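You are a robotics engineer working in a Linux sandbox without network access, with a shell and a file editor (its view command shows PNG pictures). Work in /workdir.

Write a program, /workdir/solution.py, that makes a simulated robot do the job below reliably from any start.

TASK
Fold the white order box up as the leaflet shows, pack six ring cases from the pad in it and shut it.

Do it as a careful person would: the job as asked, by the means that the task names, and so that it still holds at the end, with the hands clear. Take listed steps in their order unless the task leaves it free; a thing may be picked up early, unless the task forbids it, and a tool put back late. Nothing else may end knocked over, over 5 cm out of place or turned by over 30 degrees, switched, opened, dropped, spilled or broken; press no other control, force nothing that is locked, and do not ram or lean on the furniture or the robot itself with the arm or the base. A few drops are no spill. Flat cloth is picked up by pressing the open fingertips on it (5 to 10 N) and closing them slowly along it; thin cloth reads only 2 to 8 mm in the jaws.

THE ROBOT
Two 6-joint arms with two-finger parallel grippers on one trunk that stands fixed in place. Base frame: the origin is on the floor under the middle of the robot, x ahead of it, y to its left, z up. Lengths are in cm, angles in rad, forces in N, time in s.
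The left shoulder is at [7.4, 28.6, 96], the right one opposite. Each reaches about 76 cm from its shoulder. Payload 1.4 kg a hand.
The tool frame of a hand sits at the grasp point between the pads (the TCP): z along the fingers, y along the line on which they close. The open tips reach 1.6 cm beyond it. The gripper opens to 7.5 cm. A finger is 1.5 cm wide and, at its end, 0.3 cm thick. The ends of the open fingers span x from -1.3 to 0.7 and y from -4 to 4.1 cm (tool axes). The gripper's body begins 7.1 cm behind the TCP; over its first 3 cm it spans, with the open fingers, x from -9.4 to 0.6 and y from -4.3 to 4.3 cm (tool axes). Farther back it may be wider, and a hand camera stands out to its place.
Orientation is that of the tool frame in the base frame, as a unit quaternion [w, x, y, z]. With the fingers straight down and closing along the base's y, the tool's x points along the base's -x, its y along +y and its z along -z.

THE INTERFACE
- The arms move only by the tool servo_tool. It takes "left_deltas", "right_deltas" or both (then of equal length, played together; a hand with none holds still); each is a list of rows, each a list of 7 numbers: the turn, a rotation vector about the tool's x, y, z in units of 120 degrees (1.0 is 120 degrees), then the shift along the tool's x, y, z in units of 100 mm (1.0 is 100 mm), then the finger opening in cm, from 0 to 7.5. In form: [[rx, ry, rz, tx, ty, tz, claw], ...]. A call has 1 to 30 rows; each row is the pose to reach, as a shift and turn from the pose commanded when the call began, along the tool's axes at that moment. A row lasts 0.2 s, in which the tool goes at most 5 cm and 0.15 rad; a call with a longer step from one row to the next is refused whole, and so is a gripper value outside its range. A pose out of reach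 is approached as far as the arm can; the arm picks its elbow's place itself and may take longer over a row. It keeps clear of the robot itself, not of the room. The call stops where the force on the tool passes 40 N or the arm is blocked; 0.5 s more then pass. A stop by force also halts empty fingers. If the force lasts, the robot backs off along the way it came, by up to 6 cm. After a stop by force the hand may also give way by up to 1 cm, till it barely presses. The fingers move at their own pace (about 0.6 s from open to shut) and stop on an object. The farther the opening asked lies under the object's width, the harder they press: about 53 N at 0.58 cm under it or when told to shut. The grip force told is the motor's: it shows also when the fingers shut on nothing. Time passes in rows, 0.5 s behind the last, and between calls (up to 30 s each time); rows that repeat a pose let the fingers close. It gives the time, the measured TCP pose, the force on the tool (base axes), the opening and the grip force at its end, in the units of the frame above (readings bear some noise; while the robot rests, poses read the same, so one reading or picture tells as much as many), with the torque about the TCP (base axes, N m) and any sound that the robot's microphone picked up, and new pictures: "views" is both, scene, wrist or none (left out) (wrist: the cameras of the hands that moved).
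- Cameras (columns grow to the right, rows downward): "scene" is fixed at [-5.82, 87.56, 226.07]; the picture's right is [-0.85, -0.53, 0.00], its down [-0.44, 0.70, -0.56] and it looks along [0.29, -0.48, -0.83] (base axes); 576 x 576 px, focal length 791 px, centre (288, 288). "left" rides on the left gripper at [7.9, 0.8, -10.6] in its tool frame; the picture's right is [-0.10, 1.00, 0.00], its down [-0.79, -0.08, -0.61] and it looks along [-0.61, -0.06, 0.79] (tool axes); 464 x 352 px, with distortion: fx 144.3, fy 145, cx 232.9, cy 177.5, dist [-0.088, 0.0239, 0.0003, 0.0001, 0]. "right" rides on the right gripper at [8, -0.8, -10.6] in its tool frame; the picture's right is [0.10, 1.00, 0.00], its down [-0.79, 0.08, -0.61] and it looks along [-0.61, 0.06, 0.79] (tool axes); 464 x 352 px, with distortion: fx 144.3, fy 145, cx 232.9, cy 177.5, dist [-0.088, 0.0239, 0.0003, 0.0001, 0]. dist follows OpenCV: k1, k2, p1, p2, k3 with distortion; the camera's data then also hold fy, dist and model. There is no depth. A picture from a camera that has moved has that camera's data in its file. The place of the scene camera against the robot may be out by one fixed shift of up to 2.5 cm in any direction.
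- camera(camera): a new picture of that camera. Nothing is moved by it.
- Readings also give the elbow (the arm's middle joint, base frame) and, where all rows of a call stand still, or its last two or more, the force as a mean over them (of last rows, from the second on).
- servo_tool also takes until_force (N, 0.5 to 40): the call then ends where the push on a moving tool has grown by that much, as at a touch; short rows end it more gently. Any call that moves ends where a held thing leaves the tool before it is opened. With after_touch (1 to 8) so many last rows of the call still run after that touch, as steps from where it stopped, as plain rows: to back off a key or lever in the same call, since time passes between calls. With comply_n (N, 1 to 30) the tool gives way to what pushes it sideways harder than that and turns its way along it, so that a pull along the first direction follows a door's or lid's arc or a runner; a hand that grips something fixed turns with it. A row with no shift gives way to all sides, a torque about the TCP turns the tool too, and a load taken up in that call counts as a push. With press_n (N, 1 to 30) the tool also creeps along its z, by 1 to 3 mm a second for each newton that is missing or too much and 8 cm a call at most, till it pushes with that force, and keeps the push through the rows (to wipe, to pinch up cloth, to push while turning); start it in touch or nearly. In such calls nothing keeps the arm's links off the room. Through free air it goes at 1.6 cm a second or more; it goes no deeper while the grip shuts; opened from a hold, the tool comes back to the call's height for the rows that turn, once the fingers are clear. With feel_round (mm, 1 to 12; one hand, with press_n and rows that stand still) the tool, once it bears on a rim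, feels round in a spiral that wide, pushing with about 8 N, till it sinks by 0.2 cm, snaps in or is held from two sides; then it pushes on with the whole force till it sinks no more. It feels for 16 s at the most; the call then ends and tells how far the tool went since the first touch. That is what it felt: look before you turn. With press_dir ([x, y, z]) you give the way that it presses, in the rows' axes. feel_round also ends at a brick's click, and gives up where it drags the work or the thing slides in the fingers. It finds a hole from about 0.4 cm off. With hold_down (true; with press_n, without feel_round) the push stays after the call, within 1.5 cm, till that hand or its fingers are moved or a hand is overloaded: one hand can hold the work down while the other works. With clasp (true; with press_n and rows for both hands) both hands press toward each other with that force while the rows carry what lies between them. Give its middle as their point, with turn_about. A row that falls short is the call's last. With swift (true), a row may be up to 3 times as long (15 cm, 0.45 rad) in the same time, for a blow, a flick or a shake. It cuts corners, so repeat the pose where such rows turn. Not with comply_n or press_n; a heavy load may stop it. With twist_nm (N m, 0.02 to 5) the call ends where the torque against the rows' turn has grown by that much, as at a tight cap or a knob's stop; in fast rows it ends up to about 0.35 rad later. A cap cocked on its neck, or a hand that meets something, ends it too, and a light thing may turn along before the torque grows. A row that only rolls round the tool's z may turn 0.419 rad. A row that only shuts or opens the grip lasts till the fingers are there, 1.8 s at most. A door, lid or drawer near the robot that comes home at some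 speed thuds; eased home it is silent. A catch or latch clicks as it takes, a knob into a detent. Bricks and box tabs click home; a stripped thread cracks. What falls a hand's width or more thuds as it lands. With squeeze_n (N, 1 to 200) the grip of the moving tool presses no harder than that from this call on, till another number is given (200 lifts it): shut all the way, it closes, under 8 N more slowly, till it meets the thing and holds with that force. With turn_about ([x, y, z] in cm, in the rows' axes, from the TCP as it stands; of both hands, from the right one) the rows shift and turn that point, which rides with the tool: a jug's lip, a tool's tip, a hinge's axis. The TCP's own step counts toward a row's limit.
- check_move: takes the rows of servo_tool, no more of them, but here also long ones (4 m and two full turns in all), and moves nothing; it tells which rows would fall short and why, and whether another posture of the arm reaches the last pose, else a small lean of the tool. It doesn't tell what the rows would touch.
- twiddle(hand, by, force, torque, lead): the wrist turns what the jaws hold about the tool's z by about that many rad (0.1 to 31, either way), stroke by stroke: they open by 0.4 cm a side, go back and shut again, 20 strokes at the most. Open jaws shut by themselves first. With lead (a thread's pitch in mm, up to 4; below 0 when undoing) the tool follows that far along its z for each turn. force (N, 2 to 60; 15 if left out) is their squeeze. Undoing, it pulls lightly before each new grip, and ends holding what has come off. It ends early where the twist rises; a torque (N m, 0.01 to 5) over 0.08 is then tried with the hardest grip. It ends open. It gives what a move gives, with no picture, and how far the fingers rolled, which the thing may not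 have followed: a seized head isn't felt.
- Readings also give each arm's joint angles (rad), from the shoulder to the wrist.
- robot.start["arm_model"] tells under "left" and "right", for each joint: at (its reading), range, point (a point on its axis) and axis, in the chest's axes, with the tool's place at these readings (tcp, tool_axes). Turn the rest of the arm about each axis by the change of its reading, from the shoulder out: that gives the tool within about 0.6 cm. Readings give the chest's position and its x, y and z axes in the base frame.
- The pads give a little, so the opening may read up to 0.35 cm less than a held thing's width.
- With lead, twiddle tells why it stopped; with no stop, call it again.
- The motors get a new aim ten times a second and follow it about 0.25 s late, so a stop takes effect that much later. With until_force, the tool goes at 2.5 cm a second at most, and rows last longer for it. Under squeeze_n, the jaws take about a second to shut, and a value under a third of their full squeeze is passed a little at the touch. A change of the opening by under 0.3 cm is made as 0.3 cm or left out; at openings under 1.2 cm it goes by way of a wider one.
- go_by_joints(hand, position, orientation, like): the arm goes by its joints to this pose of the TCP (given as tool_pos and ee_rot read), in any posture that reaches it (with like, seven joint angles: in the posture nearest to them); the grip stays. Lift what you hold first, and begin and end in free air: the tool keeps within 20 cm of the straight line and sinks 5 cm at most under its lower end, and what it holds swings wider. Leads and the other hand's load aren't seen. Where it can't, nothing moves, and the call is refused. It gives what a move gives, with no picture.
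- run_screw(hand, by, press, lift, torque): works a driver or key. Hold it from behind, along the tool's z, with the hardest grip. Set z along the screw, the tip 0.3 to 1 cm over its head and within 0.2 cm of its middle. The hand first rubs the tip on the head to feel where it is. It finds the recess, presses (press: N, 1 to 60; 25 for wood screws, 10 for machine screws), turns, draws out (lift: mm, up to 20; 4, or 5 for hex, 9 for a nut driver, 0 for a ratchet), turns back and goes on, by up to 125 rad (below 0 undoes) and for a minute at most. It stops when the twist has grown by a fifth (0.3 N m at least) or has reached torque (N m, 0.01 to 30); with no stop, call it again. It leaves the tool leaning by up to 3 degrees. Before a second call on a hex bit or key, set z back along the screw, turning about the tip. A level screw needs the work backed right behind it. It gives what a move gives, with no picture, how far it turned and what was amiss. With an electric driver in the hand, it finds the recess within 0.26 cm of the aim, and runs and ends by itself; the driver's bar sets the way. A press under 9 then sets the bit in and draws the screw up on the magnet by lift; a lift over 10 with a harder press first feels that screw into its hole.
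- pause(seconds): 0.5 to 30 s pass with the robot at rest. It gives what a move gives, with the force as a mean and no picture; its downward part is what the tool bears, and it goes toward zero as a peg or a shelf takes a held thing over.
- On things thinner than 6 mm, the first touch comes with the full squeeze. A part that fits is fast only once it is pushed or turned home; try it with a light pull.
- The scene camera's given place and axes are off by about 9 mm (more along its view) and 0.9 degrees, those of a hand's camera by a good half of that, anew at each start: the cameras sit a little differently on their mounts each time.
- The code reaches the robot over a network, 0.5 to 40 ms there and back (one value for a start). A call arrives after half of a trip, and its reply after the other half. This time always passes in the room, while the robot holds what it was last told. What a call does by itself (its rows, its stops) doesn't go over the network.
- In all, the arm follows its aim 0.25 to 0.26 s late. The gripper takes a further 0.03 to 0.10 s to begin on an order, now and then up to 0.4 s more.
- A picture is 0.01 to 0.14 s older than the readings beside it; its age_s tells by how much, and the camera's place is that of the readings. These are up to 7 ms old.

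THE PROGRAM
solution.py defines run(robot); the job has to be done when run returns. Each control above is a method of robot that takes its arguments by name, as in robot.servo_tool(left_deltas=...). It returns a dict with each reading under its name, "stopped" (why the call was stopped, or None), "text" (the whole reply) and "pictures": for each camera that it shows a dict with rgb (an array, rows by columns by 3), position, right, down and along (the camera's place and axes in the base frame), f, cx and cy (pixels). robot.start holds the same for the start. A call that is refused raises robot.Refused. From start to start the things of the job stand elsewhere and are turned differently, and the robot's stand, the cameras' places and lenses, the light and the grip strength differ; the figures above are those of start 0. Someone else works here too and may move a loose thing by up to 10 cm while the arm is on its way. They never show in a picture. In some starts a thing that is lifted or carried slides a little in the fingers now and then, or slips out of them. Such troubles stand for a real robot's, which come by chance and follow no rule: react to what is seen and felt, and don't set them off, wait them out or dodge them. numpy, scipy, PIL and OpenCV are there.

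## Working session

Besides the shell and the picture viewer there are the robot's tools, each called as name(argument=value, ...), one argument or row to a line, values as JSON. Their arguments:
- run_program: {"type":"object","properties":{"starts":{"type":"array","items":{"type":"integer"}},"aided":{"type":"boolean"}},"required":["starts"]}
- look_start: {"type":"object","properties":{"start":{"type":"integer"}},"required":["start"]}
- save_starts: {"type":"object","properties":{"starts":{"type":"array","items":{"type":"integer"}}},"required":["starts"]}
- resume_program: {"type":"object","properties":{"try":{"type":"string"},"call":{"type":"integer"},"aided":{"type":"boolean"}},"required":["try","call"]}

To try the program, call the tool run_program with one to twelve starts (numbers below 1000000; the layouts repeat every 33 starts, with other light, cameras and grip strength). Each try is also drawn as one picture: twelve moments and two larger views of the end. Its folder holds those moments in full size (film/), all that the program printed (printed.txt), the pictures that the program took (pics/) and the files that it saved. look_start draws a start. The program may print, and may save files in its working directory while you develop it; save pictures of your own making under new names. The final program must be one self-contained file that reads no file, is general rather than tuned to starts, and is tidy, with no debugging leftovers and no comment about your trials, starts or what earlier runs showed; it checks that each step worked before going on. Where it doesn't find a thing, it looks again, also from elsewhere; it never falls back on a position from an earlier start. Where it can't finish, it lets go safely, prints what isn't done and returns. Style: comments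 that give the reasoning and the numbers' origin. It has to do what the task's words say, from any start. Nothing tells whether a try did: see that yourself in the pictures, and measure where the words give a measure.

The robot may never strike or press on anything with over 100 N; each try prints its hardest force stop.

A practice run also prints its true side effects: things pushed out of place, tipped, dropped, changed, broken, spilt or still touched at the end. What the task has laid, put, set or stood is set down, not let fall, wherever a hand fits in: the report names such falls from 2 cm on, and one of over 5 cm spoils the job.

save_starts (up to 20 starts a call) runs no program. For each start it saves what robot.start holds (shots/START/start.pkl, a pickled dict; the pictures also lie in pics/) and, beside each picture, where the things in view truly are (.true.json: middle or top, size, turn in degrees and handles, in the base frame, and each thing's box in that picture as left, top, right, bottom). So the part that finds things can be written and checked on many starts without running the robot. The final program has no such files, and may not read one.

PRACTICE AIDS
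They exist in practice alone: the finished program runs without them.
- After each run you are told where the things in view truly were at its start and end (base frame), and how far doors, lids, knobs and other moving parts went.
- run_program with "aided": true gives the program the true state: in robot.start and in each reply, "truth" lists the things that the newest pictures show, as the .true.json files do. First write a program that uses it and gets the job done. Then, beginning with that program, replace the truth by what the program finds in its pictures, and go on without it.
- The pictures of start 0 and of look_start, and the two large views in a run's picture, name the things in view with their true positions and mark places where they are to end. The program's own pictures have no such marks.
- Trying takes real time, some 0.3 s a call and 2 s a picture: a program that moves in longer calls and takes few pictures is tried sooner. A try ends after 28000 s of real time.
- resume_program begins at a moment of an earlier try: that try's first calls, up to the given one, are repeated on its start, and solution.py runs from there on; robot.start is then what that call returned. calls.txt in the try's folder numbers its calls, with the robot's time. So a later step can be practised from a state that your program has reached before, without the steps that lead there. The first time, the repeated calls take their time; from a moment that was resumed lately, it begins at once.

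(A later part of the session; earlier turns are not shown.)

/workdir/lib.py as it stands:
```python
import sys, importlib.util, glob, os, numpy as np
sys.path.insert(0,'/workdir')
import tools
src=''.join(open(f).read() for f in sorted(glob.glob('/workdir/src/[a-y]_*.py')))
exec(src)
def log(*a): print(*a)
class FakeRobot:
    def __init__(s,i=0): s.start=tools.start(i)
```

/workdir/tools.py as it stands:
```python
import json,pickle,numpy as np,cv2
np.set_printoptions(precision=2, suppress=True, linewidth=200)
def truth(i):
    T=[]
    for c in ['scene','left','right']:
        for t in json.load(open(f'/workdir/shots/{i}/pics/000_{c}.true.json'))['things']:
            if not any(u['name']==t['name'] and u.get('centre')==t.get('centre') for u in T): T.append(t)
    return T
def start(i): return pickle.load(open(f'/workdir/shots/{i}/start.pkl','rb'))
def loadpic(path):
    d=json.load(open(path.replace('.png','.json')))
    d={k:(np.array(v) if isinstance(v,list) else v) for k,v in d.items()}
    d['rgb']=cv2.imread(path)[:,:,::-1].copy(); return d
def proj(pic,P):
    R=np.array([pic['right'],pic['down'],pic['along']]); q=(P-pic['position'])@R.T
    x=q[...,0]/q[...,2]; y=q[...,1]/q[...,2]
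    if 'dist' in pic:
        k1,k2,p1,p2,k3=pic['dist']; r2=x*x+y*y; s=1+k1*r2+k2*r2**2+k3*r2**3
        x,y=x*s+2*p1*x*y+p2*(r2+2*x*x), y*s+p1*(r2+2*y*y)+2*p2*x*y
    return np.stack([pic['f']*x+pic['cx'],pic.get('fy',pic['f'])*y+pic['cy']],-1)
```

```bash
cd /workdir && ls && wc -l src/*.py dev.py exp*.py mock.py lib.py
```

```text
__pycache__
dev.py
exp17.py
exp18.py
exp19.py
lib.py
mk.sh
mock.py
old
pics
runs
sheet.py
shots
solution.py
src
start0
t3.py
tmp
tools.py
vis.py
xlib.py
  215 src/a_core.py
   84 src/b_model.py
  132 src/c_vis.py
  174 src/d_crease.py
   63 src/e_survey.py
   69 dev.py
   41 exp17.py
   41 exp18.py
   10 exp19.py
   30 mock.py
    8 lib.py
  867 total
```

```bash
cd /workdir && cat src/a_core.py src/b_model.py
```

```text
"""Fold the white order box, pack six ring cases in it and shut it.

Lengths are in cm, forces in N and angles in degrees, except joint angles and rotation vectors (rad).
"""
from itertools import product

import cv2
import numpy as np
from scipy.optimize import least_squares
from scipy.spatial.transform import Rotation

TABLE = 75.0                                    # height of the table's top
UP = np.array([0.0, 0.0, 1.0])
TIP = np.array([-0.3, 0.0, 1.6])                # middle between the fingers' ends, in tool axes
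OPEN = 7.5


class Trouble(Exception):
    """A step that did not work and cannot be made good."""


class OutOfReach(Trouble):
    """A pose that the arm cannot take."""


def sin(degrees):
    return np.sin(np.radians(degrees))


def cos(degrees):
    return np.cos(np.radians(degrees))


def unit(v):
    return np.asarray(v, float) / np.linalg.norm(v)


def turn(vector):
    return Rotation.from_rotvec(vector).as_matrix()


def turn_of(R):
    return Rotation.from_matrix(R).as_rotvec()


def yawed(degrees):
    return turn(np.radians(degrees) * UP)


def wrapped(degrees):
    return (degrees + 180) % 360 - 180


def tool_axes(along, closing):
    """Orientation with the fingers pointing `along` and closing as nearly along `closing` as they can."""
    z = unit(along)
    y = unit(closing - z * (z @ closing))
    return np.column_stack([np.cross(y, z), y, z])


# ---------------------------------------------------------------------------------------------- arms

class Arm:
    """Closed-form model of one arm (lengths from robot.start["arm_model"]) and its calibration.

    A waypoint is an array of the six joint angles, as the motors read them, and the finger opening.
    """
    LOW = np.array([-2.583, -1.536, 0.45, -1.536, 0.035, -2.059])     # the elbow is kept off full stretch
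    HIGH = np.array([3.019, 2.059, 3.054, 1.536, 3.107, 2.059])
    STIFFNESS = np.array([7500, 7500, 7500, 1000, 1000, 1000.0])      # N cm per rad, measured by pressing
    UPPER, FORE, BEND = 26.4, 25.23, 0.2402

    def __init__(self, name, start):
        self.name = name
        self.side = 1 if name == 'right' else -1
        self.root = np.array([6.0, -30.0 * self.side, 96.0])
        self.offsets = np.zeros(6)              # true joint angles less the readings
        self.shift = np.zeros(3)                # true place of the arm less the nominal one
        self.mount = np.zeros(6)                # turn and shift of the camera on its mount, in tool axes
        self.read(start)
        self.sent = np.r_[self.q, min(OPEN, self.width)]

    def read(self, reply):
        self.q = np.delete(reply[self.name + '_joint angles'], 2)     # the third reading is a dummy
        self.width = reply[self.name + '_gripper_width']
        self.grip = reply[self.name + '_grasp_force']
        self.force = np.array(reply[self.name + '_ft_force'])
        w, x, y, z = reply[self.name + '_ee_rot']
        self.reading = np.array(reply[self.name + '_tool_pos']), Rotation.from_quat([x, y, z, w]).as_matrix()

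    def forward(self, q):
        """Nominal TCP position, tool axes and Jacobian at joint angles q."""
        azimuth = self.side * q[0]
        out = np.array([np.cos(azimuth), np.sin(azimuth), 0])
        across = np.cross(UP, out)

        def link(angle):
            return out * np.sin(angle) + UP * np.cos(angle)

        shoulder = self.root + 2 * out
        elbow = shoulder + self.UPPER * link(q[1])
        wrist = elbow + self.FORE * link(q[1] + q[2] - self.BEND)
        stem = link(q[1] + q[2] + q[3])
        centre = wrist + 7.4 * stem
        x0 = np.cross(across, stem)
        swing = self.side * (np.pi / 2 - q[4])
        z = stem * np.cos(swing) + across * np.sin(swing)
        x = x0 * np.cos(self.side * q[5]) + np.cross(z, x0) * np.sin(self.side * q[5])
        p = centre + 4.4 * x + 16.64 * z
        axes = np.array([self.side * UP, across, across, across, self.side * x0, self.side * z])
        points = np.array([self.root, shoulder, elbow, wrist, centre, centre])
        return p, np.column_stack([x, np.cross(z, x), z]), np.c_[np.cross(axes, p - points), axes].T

    def inverse(self, p, R):
        """Nominal joint angles for a TCP pose; NaN where the pose is too far."""
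        centre = p - 4.4 * R[:, 0] - 16.64 * R[:, 2] - self.root
        azimuth = np.arctan2(centre[1], centre[0])
        out = np.array([np.cos(azimuth), np.sin(azimuth), 0])
        across = np.cross(UP, out)
        z = R[:, 2]
        pitch = np.arctan2(z @ out, z[2]) % (2 * np.pi)
        stem = out * np.sin(pitch) + UP * np.cos(pitch)
        wrist = centre - 7.4 * stem
        r, h = wrist @ out - 2, wrist[2]
        c = (r * r + h * h - self.UPPER ** 2 - self.FORE ** 2) / (2 * self.UPPER * self.FORE)
        if abs(c) > 1:
            return np.full(6, np.nan)
        fold = np.arccos(c)
        raised = np.arctan2(r, h) - np.arctan2(self.FORE * np.sin(fold), self.UPPER + self.FORE * c)
        x0 = np.cross(across, stem)
        return np.array([self.side * azimuth, raised, fold + self.BEND, pitch - raised - fold - self.BEND,
                         np.pi / 2 - self.side * np.arcsin(np.clip(z @ across, -1, 1)),
                         self.side * np.arctan2(R[:, 0] @ np.cross(z, x0), R[:, 0] @ x0)])

    def slack(self, waypoint):
        """How far (rad) a waypoint keeps off the joints' limits; below 0 it is out of reach."""
        q = waypoint[:6]
        return -1.0 if np.isnan(q).any() else min((q - self.LOW).min(), (self.HIGH - q).min())

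    def tip(self, q=None):
        """True middle between the fingers' ends, and true tool axes."""
        p, R, _ = self.forward((self.q if q is None else q[:6]) + self.offsets)
        return p + self.shift + R @ TIP, R

    def aim(self, tip, R, opening, push=None, at=None):
        """Waypoint that truly puts the fingers' ends at `tip`, pushing with the force `push` at the point `at`.

        The joints are springs, so a force is made by commanding each joint past its place by torque / stiffness.
        """
        p = tip - R @ TIP
        q = self.inverse(p - self.shift, R)
        if push is not None and not np.isnan(q).any():
            lever = (tip if at is None else at) - p
            q = q + self.forward(q)[2].T @ np.r_[push, np.cross(lever, push)] / self.STIFFNESS
        return np.r_[q - self.offsets, opening]


class Rig:
    """The robot: plays waypoints on one arm or both and keeps the readings."""

    def __init__(self, robot):
        self.robot = robot
        self.left, self.right = self.arms = [Arm(name, robot.start) for name in ('left', 'right')]
        self.reply = robot.start

    def take(self, reply):
        self.reply = reply
        for arm in self.arms:
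            arm.read(reply)
        return reply

    @staticmethod
    def rows_between(arm, a, b):
        """Rows needed from waypoint a to b: a row may go 5 cm and 0.15 rad."""
        steps = np.linspace(a[:6], b[:6], 5)
        poses = [arm.forward(q)[:2] for q in steps]
        pace = max(max(np.linalg.norm(p1 - p0) / 4.6, np.linalg.norm(turn_of(R0.T @ R1)) / 0.14)
                   for (p0, R0), (p1, R1) in zip(poses, poses[1:]))
        return max(1, int(np.ceil(4 * pace)))

    def play(self, ways, **options):
        """Take each arm in `ways` through its waypoints, in step. True if they all got to the end."""
        for arm, way in ways.items():
            if min(arm.slack(w) for w in way) < -0.03:
                raise OutOfReach(f'the {arm.name} hand cannot reach')
        length = max(len(way) for way in ways.values())
        paths = {arm: [arm.sent] + list(way) + [way[-1]] * (length - len(way)) for arm, way in ways.items()}
        rows = {arm: [] for arm in ways}
        for i in range(length):
            n = max(self.rows_between(arm, path[i], path[i + 1]) for arm, path in paths.items())
            for arm, path in paths.items():
                rows[arm] += list(np.linspace(path[i], path[i + 1], n + 1)[1:])
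        total = len(next(iter(rows.values())))
        for first in range(0, total, 30):
            call = dict(options)
            for arm in ways:
                p0, R0, _ = arm.forward(arm.sent)
                call[arm.name + '_deltas'] = deltas = []
                for w in rows[arm][first:first + 30]:
                    p, R, _ = arm.forward(w)
                    deltas.append([*map(float, turn_of(R0.T @ R) / np.radians(120)),
                                   *map(float, R0.T @ (p - p0) / 10), float(np.clip(w[6], 0, OPEN))])
                    arm.sent = w
            reply = self.take(self.robot.servo_tool(**call))
            if reply['stopped'] or 'out of reach' in reply['text']:
                for arm in ways:                # the robot now aims at where it is
                    arm.sent = np.r_[arm.q, arm.sent[6]]
                return False
        return True

    def move(self, arm, *way, **options):
        return self.play({arm: way}, **options)

    def picture(self, name):
        return self.robot.camera(camera=name)['pictures'][name]


# ----------------------------------------------------------------------------------------------- box
# Box axes: origin on the table under the middle of the floor panel, Y toward the lid, z up. The left side is at -X.
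# The blank's outline and creases were measured in rectified pictures of it.

CARD = 0.3
SIDE_X, EAR_Y, FRONT_Y, TOP_Y, INNER_Y, INNER_END = 10.15, 7.82, -8.16, -13.05, -13.75, -18.55
BACK_Y, LID_Y, FLAP_Y, FLAP_END, WING_X = 8.16, 12.96, 28.35, 32.35, 9.76
SIDE_WIDTH, WING_WIDTH = 4.93, 4.14


def mirrored(points):
    return [(-x, y) for x, y in points][::-1]


def box_panels():
    """name: (parent, a point of its crease, the crease's axis, outline), all as the blank lies flat."""
    def both(points):
        return points + mirrored(points)

    table = {
        'floor': (None, (0, 0), (1, 0), both([(SIDE_X, FRONT_Y), (SIDE_X, BACK_Y)])),
        'front wall': ('floor', (0, FRONT_Y), (-1, 0), both([(10.3, TOP_Y), (10.3, FRONT_Y)])),
        'wall top': ('front wall', (0, TOP_Y), (-1, 0), both([(9.9, INNER_Y), (9.9, TOP_Y)])),
        'inner wall': ('wall top', (0, INNER_Y), (-1, 0), both(
            [(3.85, INNER_END), (3.95, -18.85), (7.2, -18.85), (7.3, INNER_END), (9.6, INNER_END), (9.9, INNER_Y)])),
        'back wall': ('floor', (0, BACK_Y), (1, 0), both([(10.2, BACK_Y), (10.2, LID_Y)])),
        'lid': ('back wall', (0, LID_Y), (1, 0), both([(WING_X, LID_Y), (WING_X, FLAP_Y)])),
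        'lid flap': ('lid', (0, FLAP_Y), (1, 0), both([(9.22, FLAP_Y), (8.1, FLAP_END)])),
    }
    edge = SIDE_X + SIDE_WIDTH
    for hand, s in (('left', -1), ('right', 1)):
        mine = list if s > 0 else mirrored
        side = hand + ' side'
        table[side] = ('floor', (s * SIDE_X, 0), (0, -s),
                       mine([(SIDE_X, -EAR_Y), (edge, -EAR_Y), (edge, EAR_Y), (SIDE_X, EAR_Y)]))
        table[hand + ' front ear'] = (side, (0, -EAR_Y), (-1, 0), mine(
            [(10.55, -14.0), (13.95, -14.0), (14.9, -12.0), (14.9, -EAR_Y), (10.55, -EAR_Y)]))
        table[hand + ' back ear'] = (side, (0, EAR_Y), (1, 0), mine(
            [(10.55, EAR_Y), (14.9, EAR_Y), (14.9, 11.4), (13.95, 13.35), (10.55, 13.35)]))
        table[hand + ' lid wing'] = ('lid', (s * WING_X, 0), (0, -s), mine(
            [(WING_X, 13.6), (11.2, 14.2), (12.2, 15.3), (13.9, 18.2), (13.9, 26.0), (WING_X, 27.6)]))
    return {name: (parent, np.array([*point, CARD / 2]), np.array([*axis, 0.0]), np.array(outline, float))
            for name, (parent, point, axis, outline) in table.items()}


PANELS = box_panels()


class Box:
    """Where the box is and how far each crease is folded."""

    def __init__(self, x, y, yaw, angles=None):
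        self.x, self.y, self.yaw = x, y, yaw
        self.angles = dict.fromkeys(PANELS, 0.0) | (angles or {})

    @property
    def axes(self):
        return yawed(self.yaw)

    def at(self, X, Y, z=0.0):
        """A point given in box axes, in the base frame."""
        return self.axes @ [X, Y, z] + [self.x, self.y, TABLE]

    def local(self, point):
        return (point - np.array([self.x, self.y, TABLE])) @ self.axes

    def panel_poses(self):
        """For each panel, the turn and shift that take its flat coordinates to the base frame."""
        poses = {'floor': (self.axes, self.at(0, 0))}
        for name, (parent, point, axis, _) in PANELS.items():
            if parent:
                R, (Rp, tp) = turn(axis * np.radians(self.angles[name])), poses[parent]
                poses[name] = Rp @ R, Rp @ (point - R @ point) + tp
        return poses


def within(outline, xy):
    """Which of the points xy lie inside a polygon."""
    x, y = xy[:, :1], xy[:, 1:2]
    a, b = outline, np.roll(outline, -1, 0)
    crossing = (b[:, 0] - a[:, 0]) * (y - a[:, 1]) / (b[:, 1] - a[:, 1] + 1e-12) + a[:, 0]
    return (((a[:, 1] > y) != (b[:, 1] > y)) & (x < crossing)).sum(1) % 2 == 1
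```

```bash
cd /workdir && cat src/d_crease.py dev.py exp18.py exp19.py
```

```text
# ------------------------------------------------------------------------------------------- creases

INNER, MIDDLE, OUTER = 1, 0, -1
DOWN = np.diag([-1.0, 1.0, -1.0])               # fingers down, the camera on the robot's side
CAMERA, CAMERA_AXIS = np.array([7.9, 0, -10.6]), np.array([-0.61, 0, 0.79])       # in tool axes

# name: middle of the crease, the way out along the flat panel, the panel's width, and the room along the crease
LEVEL_CREASES = {
    'left side': ((-SIDE_X, 0), (-1, 0), SIDE_WIDTH, 5), 'right side': ((SIDE_X, 0), (1, 0), SIDE_WIDTH, 5),
    'left lid wing': ((-WING_X, 22), (-1, 0), WING_WIDTH, 2), 'right lid wing': ((WING_X, 22), (1, 0), WING_WIDTH, 2),
    'lid flap': ((0, FLAP_Y), (0, 1), FLAP_END - FLAP_Y, 4),
    'front wall': ((0, FRONT_Y), (0, -1), FRONT_Y - INNER_END, 3)}


class Crease:
    """Poses of a hand in the upright plane across a level crease.

    u runs from the crease out along the flat panel, z up from the table. The fingers close in that plane.
    A positive lean lifts the outer finger: the hand's body leans in over the box.
    """

    def __init__(self, arm, box, name, flip, along=0.0, slant=0.0):
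        self.arm, self.box, self.name, self.flip, self.along, self.slant = arm, box, name, flip, along, slant
        self.middle, self.way_out, self.width, _ = LEVEL_CREASES[name]

    @property
    def out(self):
        return self.box.axes @ [*self.way_out, 0]

    @property
    def origin(self):
        return self.box.at(*self.middle) + self.along * np.cross(UP, self.out)

    @property
    def angle(self):
        return self.box.angles[self.name]

    def pose(self, u, z, lean, gap, finger=INNER, press=0.0, on=None, inward=0.0):
        """Waypoint with the end of `finger` at (u, z), pushing down and inward through the finger `on`."""
        out = self.out
        closing = out * cos(lean) + UP * sin(lean)
        R = tool_axes(out * sin(lean) - UP * cos(lean), self.flip * closing) @ turn([0, np.radians(self.slant), 0])
        middle = self.origin + out * u + UP * z + closing * finger * gap / 2
        at = middle - closing * (finger if on is None else on) * (gap + CARD) / 2
        return self.arm.aim(middle, R, gap, -press * UP - inward * out, at)

    def now(self):
        """u and z of the inner finger's end, and the lean, as read."""
        middle, R = self.arm.tip()
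        closing = self.flip * R[:, 1]
        inner = middle - closing * self.arm.width / 2 - self.origin
        return inner @ self.out, inner[2], np.degrees(np.arcsin(closing[2]))

    def hover(self):
        return self.pose(1, 9, 0, OPEN, MIDDLE)

    def most_lean(self, limit=40):
        """How far the hand can lean in over this crease; below 0 if it cannot work here at all."""
        if min(map(self.arm.slack, (self.hover(), self.pose(0, CARD, -1, 6, press=21, inward=3)))) < 0.02:
            return -1
        for lean in range(2, limit + 1, 2):
            if min(self.arm.slack(self.pose(-3.5 * sin(lean), 3.5 * cos(lean), lean, 0)),
                   self.arm.slack(self.pose(-4.5, CARD, min(lean, 30), 4, press=18))) < 0.02:
                return lean - 2
        return limit


def best_crease(arm, box, name):
    """The place along a crease, and the way round for the hand, that leave the arm the most freedom."""
    room = LEVEL_CREASES[name][3]
    options = [Crease(arm, box, name, flip, along) for flip in (1, -1) for along in (-room, 0, room)]
    return max(options, key=lambda c: c.most_lean() + 10 * min(arm.slack(c.hover()), 0.3) - 0.1 * abs(c.along))


def lift(rig, c, lean=2.5, press=21.0):
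    """Start a flat panel: pinch it between its edge and a fingertip pressed on it, and tip it up.

    The pinch is only as hard as the pressed fingertip's friction, hence the firm press and the push inward.
    """
    edge = c.width * cos(c.angle)
    wide, tight, top = edge + 1.2, edge - 0.5, min(c.most_lean(), 36)

    def astride(z, gap, share=0.0):
        tilt = lean - np.degrees(np.arcsin(CARD / gap))       # one finger stands on the card, one beside it
        return c.pose(edge + 0.9 - (wide - gap) / 2, z, tilt, gap, OUTER, share * press, 0.3, 3 * (share > 0))

    if rig.move(c.arm, *[astride(z, wide) for z in (2.5, 1.5, 1.5, 0.7, 0.1)],
                *[astride(0, wide, share) for share in (0.35, 0.7, 1, 1)], *[astride(0, tight, 1)] * 3):
        u, _, tilt = c.now()
        log('  lift g', c.arm.grip, u, tilt)
        hold = edge - c.arm.width               # from the crease to the inner finger

        def raised(angle, gap, force):
            return c.pose(u + hold * (cos(angle) - 1) - CARD / 2 * sin(angle),
                          hold * sin(angle) + CARD / 2 * (1 + cos(angle)), angle + tilt, gap, press=force)

        rig.move(c.arm, *[raised(a, tight, press) for a in [*np.arange(1, top, 7), *[top] * 4]],
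                 raised(top, tight + 1, press / 3), c.pose(u - 0.5, 1.2, top / 2, OPEN))
    rig.move(c.arm, c.pose(-1.5, 2.5, 0, OPEN), c.hover())


def clamp(rig, c):
    """Close the fingers on a raised panel so that it stands up between them. Gives the fingers' height."""
    L, angle = c.width, c.angle
    edge, bite = L * cos(angle), min(L * sin(angle), L - 1.3)
    middle = max(edge - 2.95, 0.5 * edge)       # the outer finger comes down 0.8 cm or more outside the edge
    if angle < 35:                              # a low edge needs the fingers right down on the table
        way = [c.pose(middle, z, -3, OPEN, MIDDLE) for z in (4, 1.5, 0.8, 0.2)]
        way += [c.pose(middle, CARD / 2, -3, OPEN, MIDDLE, press) for press in (3.5, 7, 10)]
        way += [c.pose(edge - gap, CARD, -2.3, gap, press=10, on=0.3) for gap in (6, 5)]
    else:
        way = [c.pose(middle, z, 0, OPEN, MIDDLE) for z in (5, 2.5, 1, 0.6)]
        way += [c.pose(edge + CARD / 2, 0.6, 0, gap, OUTER) for gap in (6, 5)]
    for gap in (4.4, 3.8, 3.2, 2.6, 2.1, 1.7, 1.3, 0.9, 0.6, 0.3):
        # The edge stays where it met the outer pad, so the hand rises as the panel does.
        up = max(angle, np.degrees(np.arctan2(bite + CARD, gap - CARD)))
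        way += [c.pose(L * cos(up) + CARD / 2, max(0, L * sin(up) - bite), 0, gap, OUTER, 5, INNER)]
    way += [c.pose(0, L - bite + 0.6, 0, 0)] * 3 + [c.pose(0, L - bite, 0, 0)]
    rig.move(c.arm, *way) or rig.move(c.arm, *way[-6:])
    return L - bite


def unclamp(rig, c, height):
    rig.move(c.arm, c.pose(0, height, 0, 0), *[c.pose(gap / 7, height, 0, gap, MIDDLE) for gap in (2, 4, 6, OPEN, OPEN)],
             c.hover())


def tilt(rig, c):
    """Stand a raised panel up in the jaws and lean it in past upright."""
    height, most = clamp(rig, c), c.most_lean()
    rig.move(c.arm, *[c.pose(-height * sin(a), height * cos(a), a, 0, press=a / 10)
                      for a in [*np.linspace(0, most, 6)[1:], *[most] * 3, *np.linspace(most, 0, 6)[1:]]])
    unclamp(rig, c, height)


def overbend(rig, c, top, press=22.0):
    """With one fingertip pressed on the card inside the crease, the other finger pushes the panel nearly flat."""
    L, most = c.width, min(c.most_lean(), 34)
    inside = min(L + 0.9, 6.9 - L * cos(c.angle))
    grab = inside * sin(most) + CARD / 2        # where the outer fingertip comes to bear on the panel's face

    def pushing(angle):
        along, normal = np.array([cos(angle), sin(angle)]), np.array([sin(angle), -cos(angle)])
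        root = np.array([inside, -CARD / 2]) + CARD / 2 * normal
        if angle < 90 + most:                   # the pad bears on the panel's edge
            lean = most * np.clip((angle - 75) / (most + 10), 0, 1)
            gap = (root + L * along) @ [cos(lean), sin(lean)]
        else:                                   # the fingertip sticks to the face and goes round with it
            reach = root + grab * along
            lean, gap = min(most, np.degrees(np.arctan2(reach[1], reach[0]))), np.linalg.norm(reach)
        share = np.clip((angle - c.angle) / 40, 0, 1)
        return c.pose(-inside, CARD, lean, min(gap, OPEN), press=press, on=1 - 0.5 * share, inward=4 * share * sin(angle))

    if rig.move(c.arm, *[c.pose(-inside, z, 0, OPEN) for z in (6, 3, 1.5, 0.9, CARD)],
                *[c.pose(-inside, CARD, 0, OPEN, press=share * press) for share in (0.4, 0.8)]):
        trace(rig, c, [pushing(a) for a in [*np.arange(c.angle, top, 7), *[top] * 8]], 2)
        log('  V', inside, top, most, np.array(c.now()), c.arm.width, c.arm.grip)
        rig.move(c.arm, *[c.pose(-inside, CARD, lean * most, gap, press=press * share) for lean, gap, share in
                          ((1, 4, 1), (1, 5, 1), (0.9, 6, 1), (0.7, 7, 0.5), (0.4, OPEN, 0.25))], c.pose(-inside, 1.5, 0, OPEN))
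    rig.move(c.arm, c.pose(0.7 - inside, 5, 0, OPEN), c.hover())


def carry(rig, c, x, y, yaw):
    """Take the box by a side wall and slide it to a new place."""
    height, box = clamp(rig, c), c.box
    start, change = np.array([box.x, box.y, box.yaw]), np.array([x - box.x, y - box.y, wrapped(yaw - box.yaw)])
    way = []
    for share in np.r_[np.linspace(0, 1, 3 + int(max(abs(change * [1, 1, 0.4])))), 1, 1]:
        box.x, box.y, box.yaw = start + share * change
        way += [c.pose(0, height + 0.6, 0, 0)]  # raised a little, the card drags less
    rig.move(c.arm, *way)
    unclamp(rig, c, height)


# ---- dev hooks
import pickle, os
np.set_printoptions(precision=2, suppress=True, linewidth=200)
_LOG = open('log.txt', 'w', buffering=1)
def log(*a): print(*[round(float(v), 2) if isinstance(v, (float, np.floating)) else v for v in a], file=_LOG)
def true_box(rig, box=None, reply=None):
    box = box or Box(0, 0, 0)
    for t in (reply or rig.reply).get('truth', []):
        n = t['name']
        if n == 'white order box':
            box.x, box.y, box.yaw = *t['centre'][:2], t['yaw']
        elif n.startswith('white order box ') and 'now' in t:
            box.angles[n[16:]] = t['now']
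    return box
def show(rig, box, tag=''):
    b = true_box(rig, Box(box.x, box.y, box.yaw, box.angles))
    log(tag, 't', rig.reply['t'], 'box', b.x, b.y, b.yaw, ' '.join('%s=%.0f' % (''.join(w[0] for w in n.split()), a) for n, a in b.angles.items() if abs(a) > 1))
def state_key(rig):
    return '%.2f_%.2f' % tuple(rig.picture('scene')['position'][:2])
def save_state(rig):
    pickle.dump((state_key(rig), [(a.offsets, a.shift, a.mount) for a in rig.arms]), open('state.pkl', 'wb'))
def load_state(rig):
    import glob
    key = state_key(rig)
    for f in sorted(glob.glob('/workdir/runs/*/state.pkl'))[::-1]:
        k, arms = pickle.load(open(f, 'rb'))
        if k == key:
            for a, v in zip(rig.arms, arms): a.offsets, a.shift, a.mount = v
            log('state from', f)
            return True
    log('no state')
    return False
DATA = []
def dev_look(rig, box, arm, tag=''):
    pic = rig.picture(arm.name)
    r = rig.reply = {**rig.reply, **rig.robot.camera(camera='scene')}
    true_box(rig, box)
    DATA.append((tag, arm.name, {k: v for k, v in r.items() if k not in ('text', 'pictures')}, pic, dict(box.angles), (box.x, box.y, box.yaw)))
    pickle.dump(DATA, open('data.pkl', 'wb'))
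    show(rig, box, tag)
EDGES = {(51.7,14.9):35,(43.7,18.3):20,(48.9,20.7):30,(53.7,19.2):30,(47.7,14.3):30,(42.0,21.0):25,(43.8,23.0):20,(41.9,16.0):30,(38.3,5.5):25,(41.2,10.5):25,(49.3,23.0):35,(46.7,11.7):25,(51.4,8.5):30,(49.3,8.0):25,(47.5,34.2):30,(47.4,26.8):30,(43.8,14.2):30,(51.0,13.5):30,(46.9,17.0):30,(38.9,27.6):20,(44.5,17.7):30,(45.3,12.1):30,(36.9,17.6):20,(42.6,5.2):25,(32.6,19.7):20,(41.2,8.0):25,(45.1,12.9):25,(48.9,23.2):35,(47.5,6.0):30,(50.3,25.1):35,(46.6,16.0):30,(40.8,15.2):25,(39.9,22.5):25}
def dev_pad(reply):
    C = np.array([t['centre'][:2] for t in reply['truth'] if t['name'] == 'ring case'])
    m = C.mean(0); v = np.linalg.svd(C - m)[2]
    return np.array([m + a * 12.5 * v[0] + b * 7.8 * v[1] for a, b in ((1, 1), (1, -1), (-1, -1), (-1, 1))])
def save_state(rig, **more):
    pickle.dump((state_key(rig), [(a.offsets, a.shift, a.mount) for a in rig.arms], more), open('state.pkl', 'wb'))
def load_state(rig):
    import glob
    key = state_key(rig)
    for f in sorted(glob.glob('/workdir/runs/*/state.pkl'))[::-1]:
        try: k, arms, *more = pickle.load(open(f, 'rb'))
        except Exception: continue
        if k == key:
            for a, v in zip(rig.arms, arms): a.offsets, a.shift, a.mount = v
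            log('state from', f)
            return more[0] if more else {}
    log('no state')
TRACE = [False]
def trace(rig, c, way, n=1, **k):
    if not TRACE[0]: return rig.move(c.arm, *way, **k)
    for i in range(0, len(way), n):
        ok = rig.move(c.arm, *way[i:i + n], **k)
        b = true_box(rig, Box(c.box.x, c.box.y, c.box.yaw, c.box.angles))
        log('    ', np.array(c.now()), 'w', c.arm.width, 'cmd', way[i:i + n][-1][6], 'g', c.arm.grip, 'F', c.arm.force, 'ang', b.angles[c.name], 'moved', (b.at(0, 0) - c.box.at(0, 0)) @ c.out, ok)
        if not ok: return False
    return True

def pad_limit(pad, x, half=15.5, room=4):
    P = np.concatenate([np.linspace(a, b, 30) for a, b in zip(pad, np.roll(pad, -1, 0))])
    P = P[abs(P[:, 0] - x) < half]
    return P[:, 1].max() + 18.85 + room if len(P) else -99

def fold(rig, box, name, goal, top):
    arm = rig.left
    for attempt in range(8):
        c = best_crease(arm, box, name)
        rig.move(arm, c.hover())
        dev_look(rig, box, arm, '%s flip %d along %d lean %d' % (name, c.flip, c.along, c.most_lean()))
        if c.angle >= goal: return True
        if c.angle < 5: lift(rig, c)
        elif c.angle < 55: tilt(rig, c)
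        else: overbend(rig, c, top)

def move_box(rig, box, x, y, yaw=0):
    arm = rig.left
    for attempt in range(6):
        if abs(box.x - x) < 1.2 and abs(box.y - y) < 1.2 and abs(wrapped(box.yaw - yaw)) < 4: return
        cs = [best_crease(arm, box, n) for n in ('left side', 'right side')]
        c = max(cs, key=lambda c: (c.most_lean() > 20 or (c.angle > 5 and c.most_lean() >= 0), c.origin[0] > 28, c.angle))
        rig.move(arm, c.hover())
        dev_look(rig, box, arm, 'move by %s flip %d to %.1f %.1f' % (c.name, c.flip, x, y))
        if c.angle < 5: lift(rig, c)
        else: carry(rig, c, x, y, yaw)
        dev_look(rig, box, arm, 'moved')

def run(robot):
    rig = Rig(robot); box = true_box(rig)
    edge = EDGES[box.x, box.y]; pad = dev_pad(robot.start)
    if load_state(rig) is None: survey(rig, box, np.array([box.x, box.y, box.yaw]))
    save_state(rig, edge=edge, pad=pad)
    park(rig, rig.right)
    x = max(41.5, edge + 11.5); y = max(14, pad_limit(pad, 41.5), pad_limit(pad, x))
    move_box(rig, box, x, y)
    fold(rig, box, 'left side', 83, 163)
    move_box(rig, box, 41.5, y)
    fold(rig, box, 'right side', 83, 163)
    log('END calls')

def run(robot):
    rig = Rig(robot); box = Box(0, 0, 0); arm = rig.left
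    load_state(rig); dev_look(rig, box, arm, 'start')
    name = 'right side' if box.angles['right side'] > 30 else 'left side'
    for TRACE[0] in (True, False):
        c = best_crease(arm, box, name)
        rig.move(arm, c.hover())
        overbend(rig, c, 160)
        true_box(rig, box); show(rig, box, 'V')
```

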